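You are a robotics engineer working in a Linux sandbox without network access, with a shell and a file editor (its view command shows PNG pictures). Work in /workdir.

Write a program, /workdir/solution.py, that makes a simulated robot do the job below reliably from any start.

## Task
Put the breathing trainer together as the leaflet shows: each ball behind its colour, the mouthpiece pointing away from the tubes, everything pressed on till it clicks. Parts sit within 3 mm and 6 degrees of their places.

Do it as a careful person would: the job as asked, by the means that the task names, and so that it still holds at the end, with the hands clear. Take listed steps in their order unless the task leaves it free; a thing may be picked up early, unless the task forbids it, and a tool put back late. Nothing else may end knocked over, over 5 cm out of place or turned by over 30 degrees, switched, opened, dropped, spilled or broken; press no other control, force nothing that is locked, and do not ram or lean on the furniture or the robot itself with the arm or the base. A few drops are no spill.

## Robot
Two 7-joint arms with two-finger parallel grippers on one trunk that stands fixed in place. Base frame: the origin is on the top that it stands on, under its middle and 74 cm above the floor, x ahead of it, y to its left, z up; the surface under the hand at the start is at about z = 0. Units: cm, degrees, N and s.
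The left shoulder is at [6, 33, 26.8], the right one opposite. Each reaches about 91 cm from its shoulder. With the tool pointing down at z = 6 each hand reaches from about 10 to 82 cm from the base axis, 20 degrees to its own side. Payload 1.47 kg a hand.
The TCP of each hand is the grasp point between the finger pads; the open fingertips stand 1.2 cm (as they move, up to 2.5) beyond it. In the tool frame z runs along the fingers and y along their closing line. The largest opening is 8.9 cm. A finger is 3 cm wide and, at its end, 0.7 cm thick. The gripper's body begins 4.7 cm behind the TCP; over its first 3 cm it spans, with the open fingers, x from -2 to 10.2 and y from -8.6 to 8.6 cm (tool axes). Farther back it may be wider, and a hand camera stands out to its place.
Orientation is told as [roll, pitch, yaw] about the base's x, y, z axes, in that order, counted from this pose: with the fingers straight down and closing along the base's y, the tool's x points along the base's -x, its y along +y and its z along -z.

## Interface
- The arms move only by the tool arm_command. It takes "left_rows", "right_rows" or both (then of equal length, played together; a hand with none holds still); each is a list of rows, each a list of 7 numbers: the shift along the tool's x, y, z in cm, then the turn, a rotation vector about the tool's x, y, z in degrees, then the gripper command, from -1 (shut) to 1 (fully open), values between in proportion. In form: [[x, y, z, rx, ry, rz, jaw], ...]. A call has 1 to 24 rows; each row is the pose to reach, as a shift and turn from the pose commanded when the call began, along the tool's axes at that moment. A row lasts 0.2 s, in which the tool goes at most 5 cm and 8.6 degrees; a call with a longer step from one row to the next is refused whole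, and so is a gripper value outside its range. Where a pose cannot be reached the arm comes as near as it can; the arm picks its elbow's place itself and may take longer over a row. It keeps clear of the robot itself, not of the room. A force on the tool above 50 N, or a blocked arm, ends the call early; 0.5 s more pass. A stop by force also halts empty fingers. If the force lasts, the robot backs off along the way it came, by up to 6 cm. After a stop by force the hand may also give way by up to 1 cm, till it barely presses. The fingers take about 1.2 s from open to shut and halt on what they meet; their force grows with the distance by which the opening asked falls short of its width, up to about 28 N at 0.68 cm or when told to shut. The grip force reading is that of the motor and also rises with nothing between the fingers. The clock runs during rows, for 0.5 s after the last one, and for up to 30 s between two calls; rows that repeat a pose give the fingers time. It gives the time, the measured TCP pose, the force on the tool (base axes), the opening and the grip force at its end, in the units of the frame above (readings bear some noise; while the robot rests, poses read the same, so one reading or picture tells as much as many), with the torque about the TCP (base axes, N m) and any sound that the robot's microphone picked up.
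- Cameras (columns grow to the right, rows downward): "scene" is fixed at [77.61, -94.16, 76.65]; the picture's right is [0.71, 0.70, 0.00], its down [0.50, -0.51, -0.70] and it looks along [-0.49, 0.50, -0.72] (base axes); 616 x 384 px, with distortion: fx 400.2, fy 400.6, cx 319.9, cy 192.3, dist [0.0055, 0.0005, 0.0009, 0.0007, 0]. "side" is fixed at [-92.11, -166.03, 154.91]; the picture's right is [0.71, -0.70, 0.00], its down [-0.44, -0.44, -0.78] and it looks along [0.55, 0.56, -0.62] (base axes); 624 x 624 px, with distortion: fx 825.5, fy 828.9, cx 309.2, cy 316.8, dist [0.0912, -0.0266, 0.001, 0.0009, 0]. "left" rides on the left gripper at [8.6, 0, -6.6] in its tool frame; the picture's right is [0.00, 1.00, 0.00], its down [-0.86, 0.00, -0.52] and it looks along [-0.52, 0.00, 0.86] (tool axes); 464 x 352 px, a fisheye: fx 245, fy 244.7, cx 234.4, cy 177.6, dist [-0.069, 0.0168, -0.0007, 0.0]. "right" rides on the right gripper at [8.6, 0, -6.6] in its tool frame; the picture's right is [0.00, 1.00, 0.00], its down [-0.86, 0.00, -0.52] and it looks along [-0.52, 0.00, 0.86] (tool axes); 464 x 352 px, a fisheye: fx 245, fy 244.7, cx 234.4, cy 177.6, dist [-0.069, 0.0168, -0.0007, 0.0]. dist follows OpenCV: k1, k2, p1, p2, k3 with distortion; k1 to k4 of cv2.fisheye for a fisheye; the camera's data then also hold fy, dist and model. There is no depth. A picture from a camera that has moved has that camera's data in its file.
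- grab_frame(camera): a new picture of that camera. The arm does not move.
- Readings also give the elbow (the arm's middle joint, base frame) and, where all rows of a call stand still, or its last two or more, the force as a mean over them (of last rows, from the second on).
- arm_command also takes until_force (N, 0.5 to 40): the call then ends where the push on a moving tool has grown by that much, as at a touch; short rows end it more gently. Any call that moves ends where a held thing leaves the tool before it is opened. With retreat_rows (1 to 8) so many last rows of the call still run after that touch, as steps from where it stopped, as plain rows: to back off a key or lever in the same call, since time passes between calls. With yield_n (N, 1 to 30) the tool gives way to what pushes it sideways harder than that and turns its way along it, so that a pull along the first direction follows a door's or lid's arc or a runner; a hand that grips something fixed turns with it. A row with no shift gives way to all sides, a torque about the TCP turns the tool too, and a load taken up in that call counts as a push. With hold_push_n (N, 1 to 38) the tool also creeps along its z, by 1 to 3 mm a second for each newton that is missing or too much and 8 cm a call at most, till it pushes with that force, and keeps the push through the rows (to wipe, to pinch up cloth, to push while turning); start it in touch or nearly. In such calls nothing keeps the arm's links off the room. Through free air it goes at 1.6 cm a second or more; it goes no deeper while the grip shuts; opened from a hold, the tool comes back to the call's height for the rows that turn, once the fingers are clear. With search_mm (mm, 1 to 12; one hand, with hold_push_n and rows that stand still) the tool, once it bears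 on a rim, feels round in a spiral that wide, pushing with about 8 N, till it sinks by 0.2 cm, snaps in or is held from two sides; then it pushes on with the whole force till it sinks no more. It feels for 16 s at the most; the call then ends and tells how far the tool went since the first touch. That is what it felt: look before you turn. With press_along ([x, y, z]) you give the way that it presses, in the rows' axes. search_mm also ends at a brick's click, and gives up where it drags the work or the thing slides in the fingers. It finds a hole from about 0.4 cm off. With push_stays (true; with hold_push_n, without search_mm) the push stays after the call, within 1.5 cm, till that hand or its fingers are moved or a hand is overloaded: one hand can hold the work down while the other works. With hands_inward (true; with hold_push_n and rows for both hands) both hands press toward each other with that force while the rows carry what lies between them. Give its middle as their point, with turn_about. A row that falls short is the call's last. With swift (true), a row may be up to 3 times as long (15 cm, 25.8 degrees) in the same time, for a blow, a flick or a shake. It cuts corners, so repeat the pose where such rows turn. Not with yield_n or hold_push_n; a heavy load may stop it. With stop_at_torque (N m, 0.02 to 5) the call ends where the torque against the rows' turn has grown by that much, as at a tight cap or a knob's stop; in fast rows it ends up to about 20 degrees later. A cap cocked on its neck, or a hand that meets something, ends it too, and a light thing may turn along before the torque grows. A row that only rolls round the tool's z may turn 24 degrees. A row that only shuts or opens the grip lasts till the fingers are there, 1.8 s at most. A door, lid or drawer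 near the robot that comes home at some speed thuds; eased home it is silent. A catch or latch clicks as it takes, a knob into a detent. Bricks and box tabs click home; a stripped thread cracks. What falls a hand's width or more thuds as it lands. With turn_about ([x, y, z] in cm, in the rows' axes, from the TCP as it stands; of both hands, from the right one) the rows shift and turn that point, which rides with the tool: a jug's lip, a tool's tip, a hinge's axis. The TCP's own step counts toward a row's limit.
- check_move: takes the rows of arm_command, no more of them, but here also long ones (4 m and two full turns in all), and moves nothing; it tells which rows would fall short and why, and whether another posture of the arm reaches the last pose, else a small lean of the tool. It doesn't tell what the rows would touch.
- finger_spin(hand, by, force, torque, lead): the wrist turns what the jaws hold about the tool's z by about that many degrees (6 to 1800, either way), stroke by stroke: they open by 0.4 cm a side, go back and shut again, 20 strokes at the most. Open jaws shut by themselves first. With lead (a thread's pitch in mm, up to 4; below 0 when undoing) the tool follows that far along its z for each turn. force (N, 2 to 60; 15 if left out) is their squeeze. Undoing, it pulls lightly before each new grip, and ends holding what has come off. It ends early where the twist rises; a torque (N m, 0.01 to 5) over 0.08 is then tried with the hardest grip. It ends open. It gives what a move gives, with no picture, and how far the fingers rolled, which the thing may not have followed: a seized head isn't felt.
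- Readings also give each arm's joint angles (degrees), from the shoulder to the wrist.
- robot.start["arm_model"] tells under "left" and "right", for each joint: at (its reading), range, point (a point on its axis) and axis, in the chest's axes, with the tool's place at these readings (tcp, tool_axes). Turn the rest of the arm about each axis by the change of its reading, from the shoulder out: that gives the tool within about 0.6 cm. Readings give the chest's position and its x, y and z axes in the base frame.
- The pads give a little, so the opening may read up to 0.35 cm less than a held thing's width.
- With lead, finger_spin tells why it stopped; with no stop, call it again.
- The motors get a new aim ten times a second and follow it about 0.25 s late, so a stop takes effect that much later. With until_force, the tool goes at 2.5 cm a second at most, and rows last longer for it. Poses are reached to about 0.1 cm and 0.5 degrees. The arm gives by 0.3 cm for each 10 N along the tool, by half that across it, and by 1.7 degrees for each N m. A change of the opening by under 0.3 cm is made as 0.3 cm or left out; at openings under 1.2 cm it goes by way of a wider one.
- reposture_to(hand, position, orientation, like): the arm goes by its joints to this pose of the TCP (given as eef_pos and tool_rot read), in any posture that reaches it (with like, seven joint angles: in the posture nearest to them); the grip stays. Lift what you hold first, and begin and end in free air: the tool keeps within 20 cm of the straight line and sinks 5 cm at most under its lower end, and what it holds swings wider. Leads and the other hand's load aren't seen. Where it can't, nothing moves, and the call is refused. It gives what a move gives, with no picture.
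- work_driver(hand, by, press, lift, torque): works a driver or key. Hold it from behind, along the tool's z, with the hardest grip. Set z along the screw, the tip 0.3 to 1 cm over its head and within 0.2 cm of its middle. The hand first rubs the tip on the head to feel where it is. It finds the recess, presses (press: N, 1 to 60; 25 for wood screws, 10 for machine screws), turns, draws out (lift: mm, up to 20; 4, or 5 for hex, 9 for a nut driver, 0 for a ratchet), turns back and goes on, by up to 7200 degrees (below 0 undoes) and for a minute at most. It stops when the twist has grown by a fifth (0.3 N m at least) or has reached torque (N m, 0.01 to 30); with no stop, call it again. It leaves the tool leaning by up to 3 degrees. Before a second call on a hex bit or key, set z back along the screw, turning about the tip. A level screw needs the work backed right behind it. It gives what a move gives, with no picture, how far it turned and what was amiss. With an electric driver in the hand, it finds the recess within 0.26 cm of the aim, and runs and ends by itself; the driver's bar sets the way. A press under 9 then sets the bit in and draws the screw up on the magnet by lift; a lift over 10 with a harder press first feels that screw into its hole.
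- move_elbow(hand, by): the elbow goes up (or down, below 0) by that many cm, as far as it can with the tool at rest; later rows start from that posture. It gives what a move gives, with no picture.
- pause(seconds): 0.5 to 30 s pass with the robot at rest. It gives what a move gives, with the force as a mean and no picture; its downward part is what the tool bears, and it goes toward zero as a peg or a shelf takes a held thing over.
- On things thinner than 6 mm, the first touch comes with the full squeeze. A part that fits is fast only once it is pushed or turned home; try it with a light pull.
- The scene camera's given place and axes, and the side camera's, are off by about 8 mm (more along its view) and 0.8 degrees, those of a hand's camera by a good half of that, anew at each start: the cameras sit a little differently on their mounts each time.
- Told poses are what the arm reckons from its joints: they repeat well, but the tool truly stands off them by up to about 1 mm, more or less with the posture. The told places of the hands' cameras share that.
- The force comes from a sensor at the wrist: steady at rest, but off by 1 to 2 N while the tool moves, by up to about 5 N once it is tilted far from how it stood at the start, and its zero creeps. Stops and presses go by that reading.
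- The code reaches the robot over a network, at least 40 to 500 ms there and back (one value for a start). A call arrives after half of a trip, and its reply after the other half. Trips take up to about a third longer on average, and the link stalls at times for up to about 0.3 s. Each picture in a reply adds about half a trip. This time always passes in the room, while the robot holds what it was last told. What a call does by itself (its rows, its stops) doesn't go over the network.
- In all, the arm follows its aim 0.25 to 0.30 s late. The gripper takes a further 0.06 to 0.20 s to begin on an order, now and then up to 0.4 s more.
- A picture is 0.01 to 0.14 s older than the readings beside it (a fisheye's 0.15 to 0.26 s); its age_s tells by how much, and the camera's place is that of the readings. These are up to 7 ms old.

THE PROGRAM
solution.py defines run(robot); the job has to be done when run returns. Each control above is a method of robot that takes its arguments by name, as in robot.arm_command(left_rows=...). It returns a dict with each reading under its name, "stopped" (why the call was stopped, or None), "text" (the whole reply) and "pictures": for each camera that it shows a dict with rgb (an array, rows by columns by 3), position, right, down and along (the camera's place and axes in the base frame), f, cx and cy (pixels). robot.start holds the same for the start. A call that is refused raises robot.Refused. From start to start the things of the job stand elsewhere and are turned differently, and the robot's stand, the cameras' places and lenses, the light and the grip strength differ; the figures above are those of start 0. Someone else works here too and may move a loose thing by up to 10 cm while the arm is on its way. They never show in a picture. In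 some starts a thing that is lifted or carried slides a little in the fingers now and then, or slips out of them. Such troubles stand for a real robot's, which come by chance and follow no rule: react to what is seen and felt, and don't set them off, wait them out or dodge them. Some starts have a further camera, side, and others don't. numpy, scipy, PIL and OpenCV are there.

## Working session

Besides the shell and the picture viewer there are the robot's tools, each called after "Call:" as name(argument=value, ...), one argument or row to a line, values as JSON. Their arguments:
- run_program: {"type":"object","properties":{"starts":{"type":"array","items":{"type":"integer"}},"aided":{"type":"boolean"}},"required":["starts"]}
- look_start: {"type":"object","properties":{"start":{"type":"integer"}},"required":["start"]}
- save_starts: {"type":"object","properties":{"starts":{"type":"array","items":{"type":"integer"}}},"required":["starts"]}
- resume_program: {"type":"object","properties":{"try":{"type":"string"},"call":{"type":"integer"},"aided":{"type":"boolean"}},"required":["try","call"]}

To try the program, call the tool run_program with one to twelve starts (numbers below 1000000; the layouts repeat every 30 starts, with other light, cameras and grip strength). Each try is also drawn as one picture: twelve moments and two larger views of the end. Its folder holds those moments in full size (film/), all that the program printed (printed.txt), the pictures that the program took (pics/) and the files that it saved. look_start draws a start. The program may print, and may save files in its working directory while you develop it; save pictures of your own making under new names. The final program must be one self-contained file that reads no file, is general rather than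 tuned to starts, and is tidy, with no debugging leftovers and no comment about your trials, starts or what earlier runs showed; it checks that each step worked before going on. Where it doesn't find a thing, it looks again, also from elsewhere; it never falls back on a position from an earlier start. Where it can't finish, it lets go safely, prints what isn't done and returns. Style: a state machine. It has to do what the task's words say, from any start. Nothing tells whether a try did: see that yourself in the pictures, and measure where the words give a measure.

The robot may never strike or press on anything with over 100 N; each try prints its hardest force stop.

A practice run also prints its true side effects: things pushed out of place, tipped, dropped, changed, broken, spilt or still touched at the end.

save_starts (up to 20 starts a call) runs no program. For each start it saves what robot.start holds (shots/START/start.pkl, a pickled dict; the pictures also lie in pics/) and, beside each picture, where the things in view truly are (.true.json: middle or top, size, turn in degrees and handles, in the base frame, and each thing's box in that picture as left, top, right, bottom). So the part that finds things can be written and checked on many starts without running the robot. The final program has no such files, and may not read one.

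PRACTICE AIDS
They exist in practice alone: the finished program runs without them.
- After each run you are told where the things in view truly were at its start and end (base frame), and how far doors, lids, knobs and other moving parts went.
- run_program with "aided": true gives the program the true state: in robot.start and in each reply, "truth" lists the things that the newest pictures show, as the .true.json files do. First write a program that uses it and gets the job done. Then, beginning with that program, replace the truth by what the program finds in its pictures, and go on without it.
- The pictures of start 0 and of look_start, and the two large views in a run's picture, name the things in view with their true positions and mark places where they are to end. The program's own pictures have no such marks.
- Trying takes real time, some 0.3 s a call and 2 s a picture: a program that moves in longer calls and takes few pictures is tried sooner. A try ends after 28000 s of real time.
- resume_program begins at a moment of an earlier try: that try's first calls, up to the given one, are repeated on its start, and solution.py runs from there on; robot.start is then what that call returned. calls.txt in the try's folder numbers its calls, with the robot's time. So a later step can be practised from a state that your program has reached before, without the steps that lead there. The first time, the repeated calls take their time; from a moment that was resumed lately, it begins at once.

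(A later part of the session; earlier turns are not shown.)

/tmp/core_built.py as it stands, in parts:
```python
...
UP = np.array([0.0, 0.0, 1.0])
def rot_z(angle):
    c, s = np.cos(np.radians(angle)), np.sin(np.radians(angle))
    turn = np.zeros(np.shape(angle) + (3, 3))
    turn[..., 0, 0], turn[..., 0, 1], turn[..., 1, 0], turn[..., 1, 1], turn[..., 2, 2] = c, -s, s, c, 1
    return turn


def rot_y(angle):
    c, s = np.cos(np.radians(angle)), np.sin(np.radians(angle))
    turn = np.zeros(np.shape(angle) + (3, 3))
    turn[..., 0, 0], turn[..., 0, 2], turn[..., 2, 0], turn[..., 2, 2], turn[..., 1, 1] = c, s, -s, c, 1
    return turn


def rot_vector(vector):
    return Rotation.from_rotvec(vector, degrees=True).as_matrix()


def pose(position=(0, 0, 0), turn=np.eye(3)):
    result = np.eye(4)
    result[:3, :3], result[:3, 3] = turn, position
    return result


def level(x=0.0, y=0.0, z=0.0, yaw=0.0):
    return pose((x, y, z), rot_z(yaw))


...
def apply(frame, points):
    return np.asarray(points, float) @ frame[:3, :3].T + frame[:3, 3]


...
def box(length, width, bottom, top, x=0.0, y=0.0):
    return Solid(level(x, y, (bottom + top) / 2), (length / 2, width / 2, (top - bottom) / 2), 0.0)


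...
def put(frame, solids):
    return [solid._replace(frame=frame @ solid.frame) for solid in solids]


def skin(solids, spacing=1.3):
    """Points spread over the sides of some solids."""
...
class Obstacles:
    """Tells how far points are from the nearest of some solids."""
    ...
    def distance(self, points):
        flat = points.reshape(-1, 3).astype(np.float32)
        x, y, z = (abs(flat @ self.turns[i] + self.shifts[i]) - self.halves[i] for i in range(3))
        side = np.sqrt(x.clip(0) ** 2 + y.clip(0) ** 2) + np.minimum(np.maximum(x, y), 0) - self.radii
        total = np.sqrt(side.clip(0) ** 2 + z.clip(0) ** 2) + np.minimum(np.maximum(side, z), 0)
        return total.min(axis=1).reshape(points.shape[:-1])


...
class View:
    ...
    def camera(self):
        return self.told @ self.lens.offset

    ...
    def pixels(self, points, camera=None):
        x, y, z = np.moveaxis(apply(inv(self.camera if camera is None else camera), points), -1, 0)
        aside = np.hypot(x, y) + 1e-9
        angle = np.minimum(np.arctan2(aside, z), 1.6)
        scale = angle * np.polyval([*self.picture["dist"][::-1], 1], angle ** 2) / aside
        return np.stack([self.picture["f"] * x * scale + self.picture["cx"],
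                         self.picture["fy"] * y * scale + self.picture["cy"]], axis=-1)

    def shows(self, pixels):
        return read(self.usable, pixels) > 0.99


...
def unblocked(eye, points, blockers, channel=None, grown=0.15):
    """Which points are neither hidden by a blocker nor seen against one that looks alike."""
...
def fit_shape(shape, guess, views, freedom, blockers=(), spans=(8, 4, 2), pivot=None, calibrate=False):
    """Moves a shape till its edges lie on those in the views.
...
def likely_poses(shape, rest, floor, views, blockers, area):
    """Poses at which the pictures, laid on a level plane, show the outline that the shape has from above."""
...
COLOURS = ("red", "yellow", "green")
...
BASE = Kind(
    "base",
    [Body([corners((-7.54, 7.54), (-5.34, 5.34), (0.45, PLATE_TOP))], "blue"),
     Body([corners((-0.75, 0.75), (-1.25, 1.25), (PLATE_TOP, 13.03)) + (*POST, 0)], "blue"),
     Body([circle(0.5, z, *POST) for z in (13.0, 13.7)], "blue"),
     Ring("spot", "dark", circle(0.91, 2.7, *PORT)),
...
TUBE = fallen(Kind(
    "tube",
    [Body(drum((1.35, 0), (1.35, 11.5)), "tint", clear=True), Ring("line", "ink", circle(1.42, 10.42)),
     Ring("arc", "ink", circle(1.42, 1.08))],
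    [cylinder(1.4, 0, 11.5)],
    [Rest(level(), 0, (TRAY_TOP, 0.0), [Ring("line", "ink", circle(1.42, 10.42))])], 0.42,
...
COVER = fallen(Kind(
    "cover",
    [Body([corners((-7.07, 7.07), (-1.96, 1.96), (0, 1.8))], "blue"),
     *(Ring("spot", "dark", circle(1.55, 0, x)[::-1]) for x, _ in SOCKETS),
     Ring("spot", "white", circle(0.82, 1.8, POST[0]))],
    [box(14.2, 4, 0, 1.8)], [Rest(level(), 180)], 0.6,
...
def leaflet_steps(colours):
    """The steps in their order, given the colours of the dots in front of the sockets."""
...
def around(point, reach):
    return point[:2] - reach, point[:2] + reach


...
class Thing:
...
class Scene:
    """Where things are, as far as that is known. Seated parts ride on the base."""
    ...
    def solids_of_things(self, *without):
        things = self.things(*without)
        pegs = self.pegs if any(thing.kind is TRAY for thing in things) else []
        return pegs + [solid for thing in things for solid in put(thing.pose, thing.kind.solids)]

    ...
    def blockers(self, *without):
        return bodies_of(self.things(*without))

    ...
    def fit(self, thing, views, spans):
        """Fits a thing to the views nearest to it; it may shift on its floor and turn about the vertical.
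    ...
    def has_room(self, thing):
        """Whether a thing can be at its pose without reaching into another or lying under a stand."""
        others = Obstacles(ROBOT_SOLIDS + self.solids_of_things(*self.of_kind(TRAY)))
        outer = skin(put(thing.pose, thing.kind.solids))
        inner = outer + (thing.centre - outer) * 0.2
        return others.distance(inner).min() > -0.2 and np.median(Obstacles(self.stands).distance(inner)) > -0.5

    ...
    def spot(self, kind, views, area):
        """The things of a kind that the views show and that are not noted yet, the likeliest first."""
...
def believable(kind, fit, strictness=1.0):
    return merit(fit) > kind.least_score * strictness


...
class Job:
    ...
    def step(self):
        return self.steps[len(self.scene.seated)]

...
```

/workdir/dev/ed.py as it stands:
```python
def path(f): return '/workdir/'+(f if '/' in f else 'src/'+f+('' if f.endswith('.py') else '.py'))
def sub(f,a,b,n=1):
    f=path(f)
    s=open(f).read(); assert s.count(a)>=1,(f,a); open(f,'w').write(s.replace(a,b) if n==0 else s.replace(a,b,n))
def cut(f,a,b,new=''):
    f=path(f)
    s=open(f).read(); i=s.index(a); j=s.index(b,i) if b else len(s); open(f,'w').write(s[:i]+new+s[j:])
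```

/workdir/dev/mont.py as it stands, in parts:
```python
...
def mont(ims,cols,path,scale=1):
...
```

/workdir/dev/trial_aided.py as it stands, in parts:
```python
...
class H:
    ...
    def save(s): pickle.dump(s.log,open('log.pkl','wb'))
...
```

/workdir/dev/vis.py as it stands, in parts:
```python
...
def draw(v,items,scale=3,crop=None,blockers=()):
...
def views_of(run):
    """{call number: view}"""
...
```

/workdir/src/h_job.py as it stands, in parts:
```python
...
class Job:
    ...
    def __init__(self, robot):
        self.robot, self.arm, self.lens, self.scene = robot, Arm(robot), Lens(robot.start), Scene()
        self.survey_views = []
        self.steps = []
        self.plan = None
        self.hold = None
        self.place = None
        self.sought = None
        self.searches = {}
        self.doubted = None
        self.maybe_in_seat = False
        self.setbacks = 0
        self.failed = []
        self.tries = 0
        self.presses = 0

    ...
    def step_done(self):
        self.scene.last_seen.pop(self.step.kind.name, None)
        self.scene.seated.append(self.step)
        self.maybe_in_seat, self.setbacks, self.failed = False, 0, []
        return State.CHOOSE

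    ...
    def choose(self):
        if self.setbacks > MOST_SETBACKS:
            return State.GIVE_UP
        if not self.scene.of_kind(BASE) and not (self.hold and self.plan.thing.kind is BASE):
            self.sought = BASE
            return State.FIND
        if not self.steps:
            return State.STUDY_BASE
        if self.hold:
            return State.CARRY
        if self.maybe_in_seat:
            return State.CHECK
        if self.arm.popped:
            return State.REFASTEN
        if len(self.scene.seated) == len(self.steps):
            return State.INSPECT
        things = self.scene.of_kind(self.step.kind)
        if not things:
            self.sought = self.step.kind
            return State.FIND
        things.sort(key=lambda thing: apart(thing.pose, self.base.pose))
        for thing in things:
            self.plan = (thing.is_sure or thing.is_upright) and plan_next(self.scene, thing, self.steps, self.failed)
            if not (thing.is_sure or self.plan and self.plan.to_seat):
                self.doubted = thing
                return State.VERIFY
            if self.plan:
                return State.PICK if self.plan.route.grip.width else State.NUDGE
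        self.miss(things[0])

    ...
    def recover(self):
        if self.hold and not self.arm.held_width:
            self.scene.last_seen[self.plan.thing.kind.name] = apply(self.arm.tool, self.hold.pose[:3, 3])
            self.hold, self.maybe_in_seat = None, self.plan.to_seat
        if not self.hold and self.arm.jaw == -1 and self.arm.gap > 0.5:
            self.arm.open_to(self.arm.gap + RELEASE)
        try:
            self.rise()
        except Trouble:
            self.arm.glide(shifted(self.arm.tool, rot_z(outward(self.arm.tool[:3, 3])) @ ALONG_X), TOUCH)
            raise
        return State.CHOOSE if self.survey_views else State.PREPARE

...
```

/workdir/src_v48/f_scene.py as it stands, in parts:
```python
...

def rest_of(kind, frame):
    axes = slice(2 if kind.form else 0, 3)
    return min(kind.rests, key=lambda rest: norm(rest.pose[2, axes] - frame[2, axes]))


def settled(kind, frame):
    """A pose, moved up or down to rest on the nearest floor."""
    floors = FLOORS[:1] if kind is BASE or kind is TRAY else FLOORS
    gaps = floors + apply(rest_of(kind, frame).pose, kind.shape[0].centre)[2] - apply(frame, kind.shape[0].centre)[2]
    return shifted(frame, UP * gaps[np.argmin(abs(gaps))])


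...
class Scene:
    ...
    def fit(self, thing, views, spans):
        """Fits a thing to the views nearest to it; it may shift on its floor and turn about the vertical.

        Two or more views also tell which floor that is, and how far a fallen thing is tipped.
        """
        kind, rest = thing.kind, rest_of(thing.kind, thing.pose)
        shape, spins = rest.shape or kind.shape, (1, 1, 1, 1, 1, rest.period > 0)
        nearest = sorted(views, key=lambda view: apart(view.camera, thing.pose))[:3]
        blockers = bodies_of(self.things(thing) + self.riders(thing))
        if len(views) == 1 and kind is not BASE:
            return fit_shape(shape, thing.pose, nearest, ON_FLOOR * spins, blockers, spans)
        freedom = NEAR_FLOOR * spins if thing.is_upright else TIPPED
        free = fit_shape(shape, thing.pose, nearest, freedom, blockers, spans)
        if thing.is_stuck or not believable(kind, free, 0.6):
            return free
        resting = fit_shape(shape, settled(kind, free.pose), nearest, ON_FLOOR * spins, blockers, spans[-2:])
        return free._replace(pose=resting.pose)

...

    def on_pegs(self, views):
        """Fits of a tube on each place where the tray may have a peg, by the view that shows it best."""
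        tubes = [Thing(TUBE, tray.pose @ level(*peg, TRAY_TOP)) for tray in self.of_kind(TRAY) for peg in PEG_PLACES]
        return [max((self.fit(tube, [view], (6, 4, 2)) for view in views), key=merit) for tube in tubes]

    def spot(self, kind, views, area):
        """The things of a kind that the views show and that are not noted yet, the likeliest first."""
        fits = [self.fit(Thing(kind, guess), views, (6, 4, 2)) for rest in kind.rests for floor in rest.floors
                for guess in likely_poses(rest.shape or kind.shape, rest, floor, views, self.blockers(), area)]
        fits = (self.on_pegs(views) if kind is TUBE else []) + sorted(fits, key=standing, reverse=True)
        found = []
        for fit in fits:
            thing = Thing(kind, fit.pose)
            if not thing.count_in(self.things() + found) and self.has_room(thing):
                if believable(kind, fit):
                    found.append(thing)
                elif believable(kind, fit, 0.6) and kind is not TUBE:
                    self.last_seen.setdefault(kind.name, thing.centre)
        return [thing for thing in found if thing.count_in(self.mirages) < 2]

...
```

View /tmp/m.png

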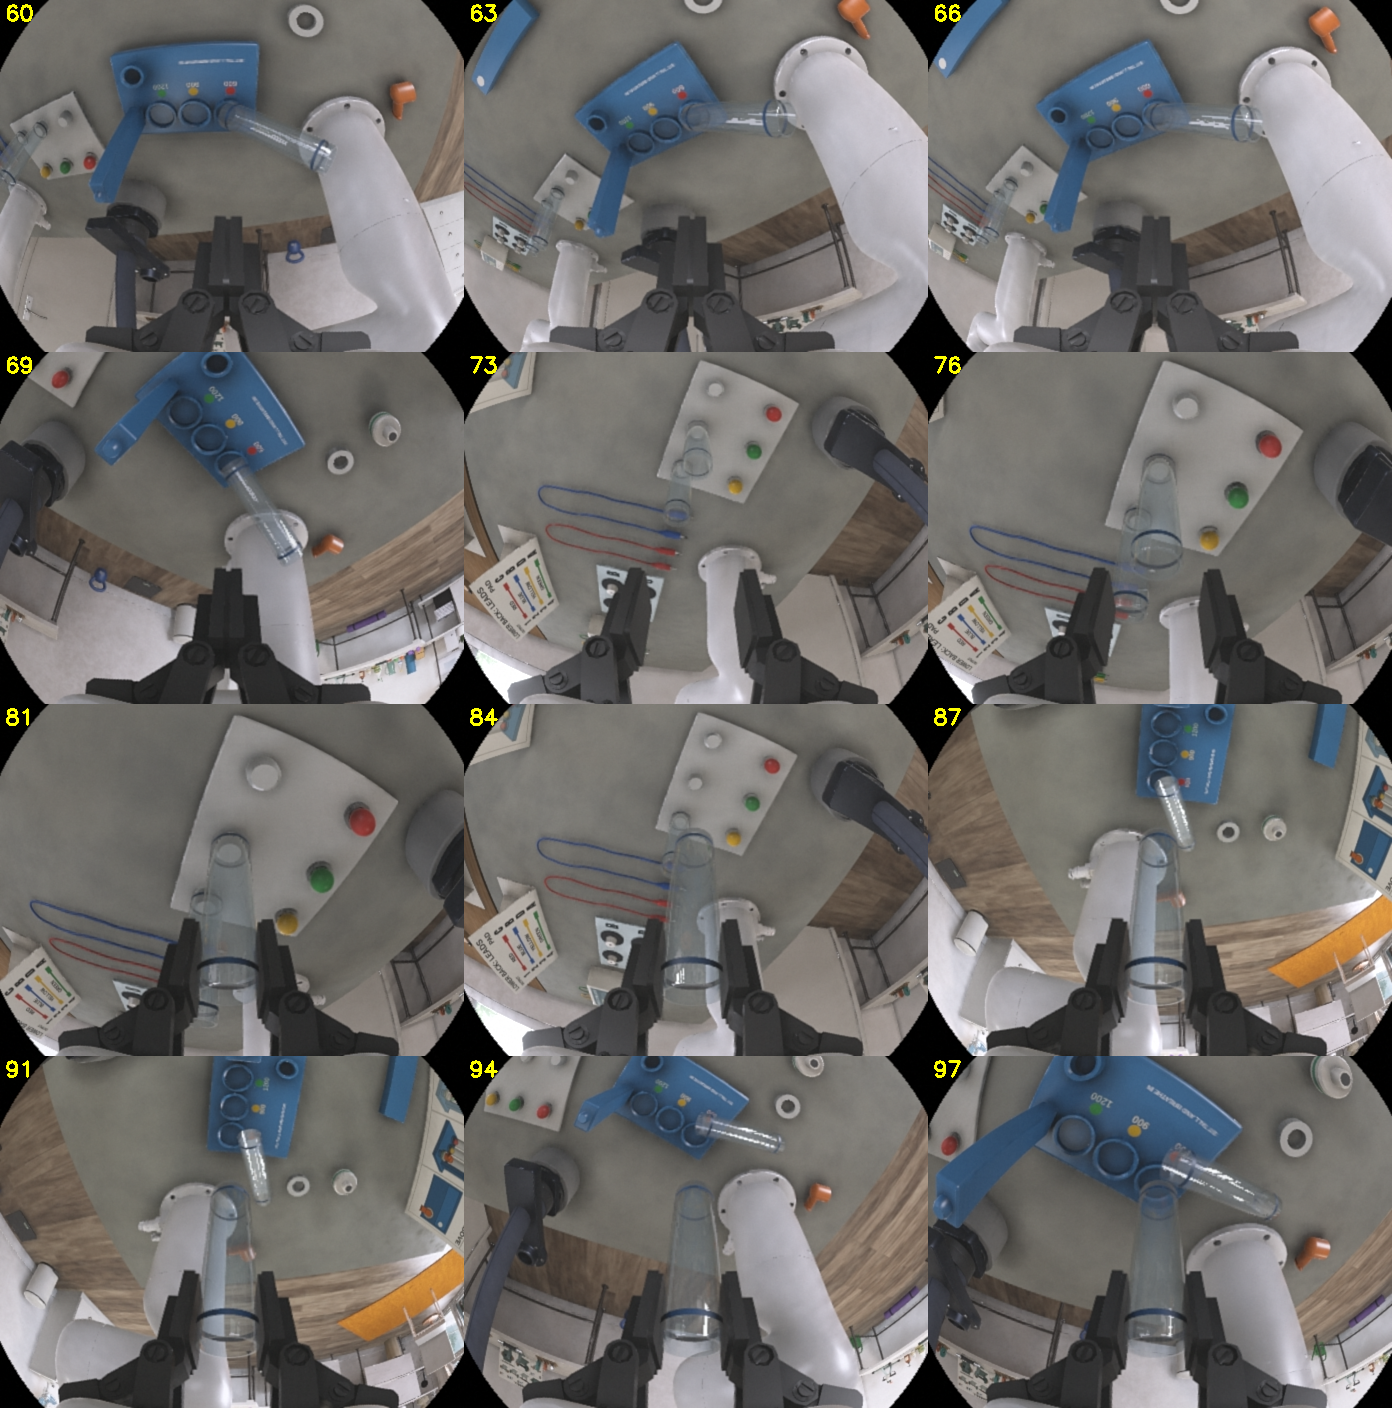

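```bash
cd /workdir/dev; cat > /tmp/h4.py <<'EOF'
import sys,time; sys.path.insert(0,'/workdir/dev')
from replay import *
V=views_of('050_start275'); ns=[n for n in V if n>147]
sc=Scene(); sc.stands=[]; b=Thing(BASE,level(16.99,-15.61,0,76)); sc.loose.append(b); steps=leaflet_steps(COLOURS); sc.seated=steps[:2]
c=np.array([15.6,-25.3,2.5]); ims=[]
good=[n for n in ns if V[n].shows(V[n].pixels(c[None])).all() and norm(V[n].camera[:3,3]-c)<45 and unblocked(V[n].camera[:3,3],c[None],V[n].blockers).all()]
print(good)
best=None
for y in range(-90,-40,8):
  for flip in (0,180):
    G=pose(c,rot_z(y)@rot_y(90+12)@rot_y(flip))@pose((0,0,-5.75))
    f=fit_shape(TUBE.shape,G,[V[n] for n in good[:5]],(.2,.2,.2,4,4,10),sc.blockers(),(12,8,4,2))
    if not best or f.score>best.score: best=f
print(best.score,apply(best.pose,(0,0,5.75)),best.pose[:3,2])
for n in good[:8]:
    v=V[n]; f=fit_shape(TUBE.shape,best.pose,[v],(.01,.01,0,0,0,0),sc.blockers(),(2,))
    G=likely_poses(TUBE.shape,TUBE.rests[1],0.0,[v],sc.blockers(),around(c,13))
    F=[sc.fit(Thing(TUBE,g),[v],(6,4,2)) for g in G]
    print(n,'%.2f/%d'%(f.score,f.seen),[(apply(x.pose,(0,0,5.75))[:2].round(1).tolist(),round(float(x.score),2),x.seen,sc.has_room(Thing(TUBE,x.pose))) for x in F if norm(apply(x.pose,(0,0,5.75))-c)<5])
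    ims.append(draw(v,[(TUBE.shape,best.pose)],3,450,sc.blockers()))
mont(ims,4,'/tmp/m.png')
EOF
python3 /tmp/h4.py
```

```text
[160, 172, 175, 204, 207, 222, 225, 228, 235, 272, 284, 287, 317, 330, 333, 340, 344, 347, 353, 388, 400, 403, 433, 450, 453, 460, 464, 467, 473]
0.6061486590229594 [ 15.48 -25.28   2.59] [0.12 0.97 0.22]
160 0.00/0 []Traceback (most recent call last):
  File "/tmp/h4.py", line 19, in <module>
    print(n,'%.2f/%d'%(f.score,f.seen),[(apply(x.pose,(0,0,5.75))[:2].round(1).tolist(),round(float(x.score),2),x.seen,sc.has_room(Thing(TUBE,x.pose))) for x in F if norm(apply(x.pose,(0,0,5.75))-c)<5])
                                                                                                                       ~~~~~~~~~~~^^^^^^^^^^^^^^^^^^^^
  File "/tmp/core_built.py", line 1132, in has_room
    return others.distance(inner).min() > -0.2 and np.median(Obstacles(self.stands).distance(inner)) > -0.5
                                                             ~~~~~~~~~^^^^^^^^^^^^^
  File "/tmp/core_built.py", line 131, in __init__
    self.turns = frames[:, :3, :3].transpose(1, 2, 0)
                 ~~~~~~^^^^^^^^^^^
IndexError: too many indices for array: array is 1-dimensional, but 3 were indexed
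```

View /tmp/m.png

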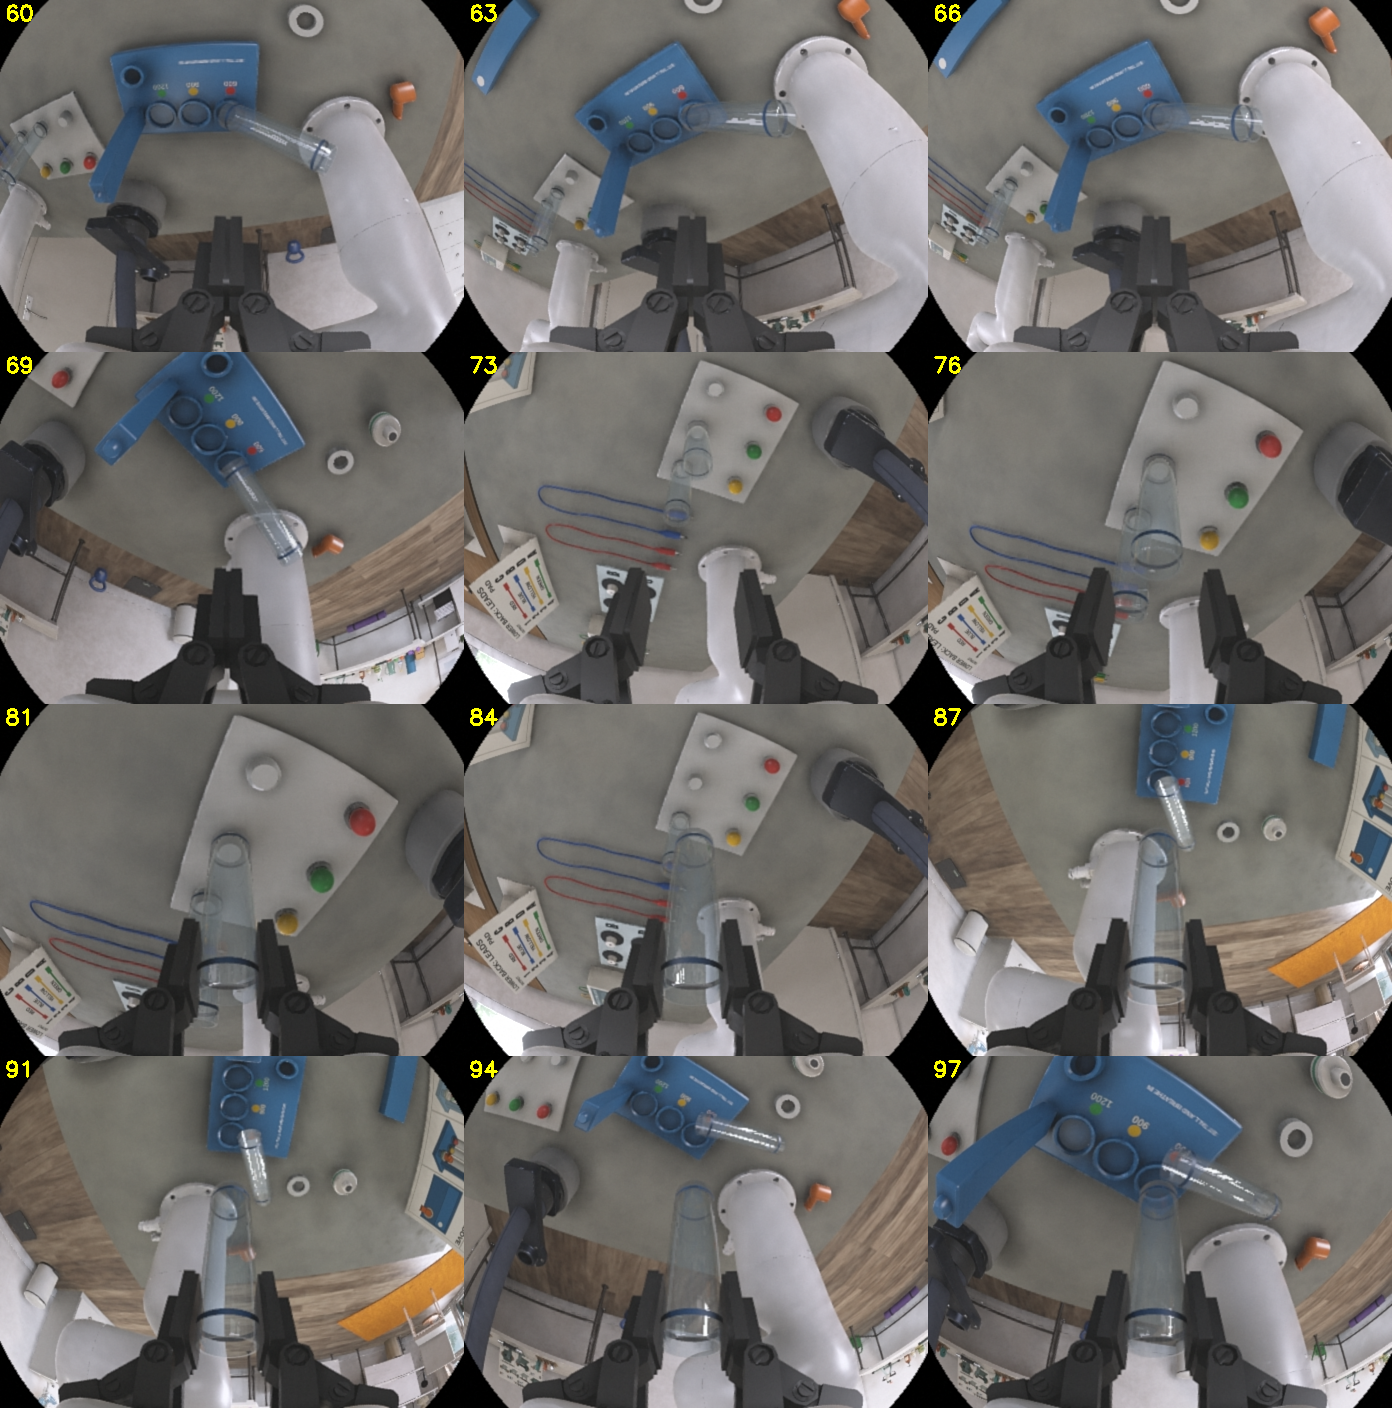

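```bash
cd /workdir/dev; sed -i 's/ sc.stands=\[\];//' /tmp/h4.py; python3 /tmp/h4.py && python3 -c "
from PIL import Image; i=Image.open('/tmp/m.png'); i.thumbnail((1500,1500)); i.save('/tmp/m.png')"
```

```text
[160, 172, 175, 204, 207, 222, 225, 228, 235, 272, 284, 287, 317, 330, 333, 340, 344, 347, 353, 388, 400, 403, 433, 450, 453, 460, 464, 467, 473]
0.6061486590229594 [ 15.48 -25.28   2.59] [0.12 0.97 0.22]
160 0.00/0 []
172 0.64/44 [([14.9, -28.5], 0.29, 47, np.True_), ([14.9, -28.5], 0.3, 43, np.True_)]
175 0.83/41 [([15.0, -29.0], 0.16, 67, np.True_), ([15.0, -29.1], 0.12, 69, np.True_), ([15.3, -25.4], 0.67, 39, np.False_), ([15.4, -25.0], 0.66, 42, np.False_)]
204 0.30/33 [([17.0, -29.9], 0.47, 71, np.True_), ([16.8, -29.9], 0.38, 71, np.True_)]
207 0.52/53 [([13.3, -28.4], 0.16, 61, np.False_), ([12.9, -29.1], 0.17, 65, np.False_), ([14.1, -25.6], 0.52, 49, np.False_), ([14.1, -25.5], 0.5, 53, np.False_)]
222 0.31/68 [([15.1, -28.6], 0.22, 90, np.True_), ([15.1, -28.6], 0.18, 92, np.True_), ([15.3, -25.6], 0.67, 70, np.False_), ([15.3, -25.6], 0.46, 77, np.False_)]
225 0.24/35 [([15.6, -28.9], 0.4, 48, np.True_), ([15.6, -28.8], 0.35, 46, np.True_), ([16.4, -25.5], 0.95, 33, np.False_), ([16.5, -25.3], 0.77, 34, np.False_), ([16.2, -26.5], 0.97, 31, np.False_), ([16.2, -26.5], 0.94, 31, np.False_)]
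228 0.67/57 [([14.3, -28.9], 0.22, 85, np.True_), ([14.3, -29.2], 0.15, 87, np.True_), ([18.3, -29.3], 0.23, 92, np.True_)]
```

```bash
cd /workdir; sed -n '88,143p' src/a_geometry.py; grep -n "ROBOT_SOLIDS\|KEEP_OUT" -A3 src/b_body.py | head -30
```

```text
def step_between(first, second):
    """Shift and rotation vector from one pose to another, in the axes of the first."""
    change = inv(first) @ second
    return np.r_[change[:3, 3], Rotation.from_matrix(change[:3, :3]).as_rotvec(degrees=True)]


def circle(radius, z=0.0, x=0.0, y=0.0, count=32):
    angles = np.linspace(0, 2 * np.pi, count, endpoint=False)
    return np.c_[x + radius * np.cos(angles), y + radius * np.sin(angles), np.full(count, z)]


# A solid is a rectangle, grown by a radius and drawn out along its z: a box or a cylinder.
Solid = namedtuple("Solid", "frame half radius")


def box(length, width, bottom, top, x=0.0, y=0.0):
    return Solid(level(x, y, (bottom + top) / 2), (length / 2, width / 2, (top - bottom) / 2), 0.0)


def cylinder(radius, bottom, top, x=0.0, y=0.0):
    return Solid(level(x, y, (bottom + top) / 2), (0.0, 0.0, (top - bottom) / 2), radius)


def put(frame, solids):
    return [solid._replace(frame=frame @ solid.frame) for solid in solids]


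def skin(solids, spacing=1.3):
    """Points spread over the sides of some solids."""
    points = []
    for frame, half, radius in solids:
        xs, ys, zs = (np.linspace(-h, h, int(2 * h / spacing) + 2) for h in half)
        rim = circle(radius, count=8)[:, :2] if radius else [
            (x, y) for x in xs for y in ys if abs(x) == half[0] or abs(y) == half[1]]
        points.append(apply(frame, [(x, y, z) for x, y in rim for z in zs]))
    return np.vstack(points)


class Obstacles:
    """Tells how far points are from the nearest of some solids."""

    def __init__(self, solids):
        frames = np.array([inv(solid.frame) for solid in solids], np.float32)
        self.turns = frames[:, :3, :3].transpose(1, 2, 0)
        self.shifts = frames[:, :3, 3].T
        self.halves = np.array([solid.half for solid in solids], np.float32).T
        self.radii = np.array([solid.radius for solid in solids], np.float32)

    def distance(self, points):
        flat = points.reshape(-1, 3).astype(np.float32)
        x, y, z = (abs(flat @ self.turns[i] + self.shifts[i]) - self.halves[i] for i in range(3))
        side = np.sqrt(x.clip(0) ** 2 + y.clip(0) ** 2) + np.minimum(np.maximum(x, y), 0) - self.radii
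        total = np.sqrt(side.clip(0) ** 2 + z.clip(0) ** 2) + np.minimum(np.maximum(side, z), 0)
        return total.min(axis=1).reshape(points.shape[:-1])


14:ROBOT_SOLIDS = [
15-    cylinder(4.9, 0, 32, 6, -33), cylinder(6.4, 0, 1.6, 6, -33), box(5, 6, 0, 6, -1, -33),
16-    cylinder(9, 14, 62, 6, 33), cylinder(6.4, 0, 14, 6, 33), cylinder(8, 14, 45, 8.6, 40),
17-    cylinder(5.2, 0, 7.5), box(22, 5.2, 7, 10.2, -3.6),
--
22:KEEP_OUT = Obstacles([cylinder(6.3, 0, 32, 6, -33), cylinder(6.6, 0, 17.2, 6.5, -33.3),
23-                      cylinder(6.9, 3, 10.5, 7.4, -33)])
24-
25-# Balls (x, y, z, radius) that fill the links, by the number of the joint that carries them.
```

```bash
cd /workdir/dev; python3 - <<'EOF'
from ed import *
cut('f_scene','def rest_of(','def settled','''def tipped_from(rest, kind, frame):
    """About how far a pose is tipped from a rest, in radians."""
    axes = slice(2 if kind.form else 0, 3)
    return norm(rest.pose[2, axes] - frame[2, axes])


def rest_of(kind, frame):
    return min(kind.rests, key=lambda rest: tipped_from(rest, kind, frame))


''')
sub('f_scene','''        if thing.is_stuck or not believable(kind, free, 0.6):''','''        if thing.is_stuck or tipped_from(rest, kind, free.pose) > 0.1 or not believable(kind, free, 0.6):''')
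sub('f_scene','''    def on_pegs(self, views):''','''    def propped(self, thing):
        """The thing, raised and tipped lengthwise just enough to lie on the low things under it."""
        low = Obstacles([box(300, 300, -5, 0), *(solid for solid in self.solids_of_things() if solid.frame[2, 3] < 2)])
        points = skin(put(thing.pose, thing.kind.solids))
        across = np.cross(UP, np.linalg.svd((points - thing.centre) * (1, 1, 0))[2][0])
        moves = (pose(thing.centre + UP * rise, rot_vector(across * tip)) @ pose(-thing.centre)
                 for rise, tip in product(np.arange(0, 2.4, 0.15), sorted(range(-24, 25, 2), key=abs)))
        clear = (move for move in moves if low.distance(apply(move, points)).min() > -0.15)
        return Thing(thing.kind, next(clear, np.eye(4)) @ thing.pose)

    def on_pegs(self, views):''')
sub('f_scene','''        fits = (self.on_pegs(views) if kind is TUBE else []) + sorted(fits, key=standing, reverse=True)
''','''        likely = [Thing(kind, fit.pose) for fit in fits if believable(kind, fit, 0.6)]
        fits += [self.fit(self.propped(thing), views, (8, 4, 2))
                 for thing in likely if not (thing.is_upright and kind is not COVER or self.has_room(thing))]
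        fits = (self.on_pegs(views) if kind is TUBE else []) + sorted(fits, key=standing, reverse=True)
''')
sub('h_job','''        self.scene.last_seen.pop(self.step.kind.name, None)
''','')
sub('h_job','''        self.maybe_in_seat, self.setbacks, self.failed = False, 0, []''','''        self.dropped, self.maybe_in_seat, self.setbacks, self.failed = False, False, 0, []''')
sub('h_job','''        self.maybe_in_seat = False
        self.setbacks = 0''','''        self.dropped = False
        self.maybe_in_seat = False
        self.setbacks = 0''')
sub('h_job','''        if not things:
            self.sought = self.step.kind
''','''        if self.dropped or not things:
            self.sought, self.dropped = self.step.kind, False
''')
sub('h_job','''            self.hold, self.maybe_in_seat = None, self.plan.to_seat''','''            self.hold, self.dropped, self.maybe_in_seat = None, True, self.plan.to_seat''')
EOF
cat > /tmp/h5.py <<'EOF'
import sys,time; sys.path.insert(0,'/workdir/dev')
from replay import *
V=views_of('050_start275')
sc=Scene(); b=Thing(BASE,level(16.99,-15.61,0,76)); sc.loose.append(b); steps=leaflet_steps(COLOURS)
c=np.array([15.6,-25.3,2.5])
for k,ns in ((0,[87]),(0,[91]),(0,[87,94]),(2,[172]),(2,[175]),(2,[204]),(2,[207]),(2,[222]),(2,[225]),(2,[228]),(2,[172,175]),(2,[204,207]),(2,[222,225,228])):
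    sc.seated=steps[:k]; t=time.time(); T=sc.spot(TUBE,[V[n] for n in ns],around(c,13))
    print(ns,'%.1fs'%(time.time()-t),[(x.centre,x.pose[:3,2]) for x in T])
EOF
python3 /tmp/h5.py
```

```text
[87] 0.2s [(array([ 19.84, -23.04,   6.4 ]), array([0., 0., 1.]))]
[91] 0.2s [(array([ 19.84, -23.06,   6.4 ]), array([0., 0., 1.]))]
[87, 94] 0.3s []
[172] 0.2s []
[175] 0.2s [(array([ 15.47, -25.3 ,   2.25]), array([0.1 , 0.98, 0.17]))]
[204] 0.1s [(array([ 17.  , -29.9 ,   1.35]), array([0.98, 0.22, 0.  ]))]
[207] 0.2s [(array([ 15.28, -25.29,   2.55]), array([0.14, 0.97, 0.21]))]
[222] 0.2s [(array([ 15.59, -25.49,   2.25]), array([0.13, 0.98, 0.17]))]
[225] 0.2s [(array([ 15.85, -25.61,   2.25]), array([0.14, 0.97, 0.17]))]
[228] 0.2s []
[172, 175] 0.3s [(array([ 15.47, -25.27,   2.18]), array([0.12, 0.98, 0.17]))]
[204, 207] 0.3s []
[222, 225, 228] 0.4s [(array([ 15.72, -25.22,   2.6 ]), array([0.14, 0.98, 0.15]))]
```

```bash
cd /workdir; ls; wc -l src/*.py; ls runs | tail -15
```

```text
dev
dump.py
dump.txt
pics
runs
shots
solution.py
src
src_v25
src_v28
src_v34
src_v36
src_v40
src_v45
src_v48
start0
   143 src/a_geometry.py
   129 src/b_body.py
   156 src/c_arm.py
   356 src/d_vision.py
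   129 src/e_parts.py
   373 src/f_scene.py
   408 src/g_plan.py
   514 src/h_job.py
  2208 total
048_start264
048_start265
049_start264
050_start255
050_start266
050_start267
050_start268
050_start269
050_start270
050_start271
050_start272
050_start273
050_start274
050_start275
050_start276
```

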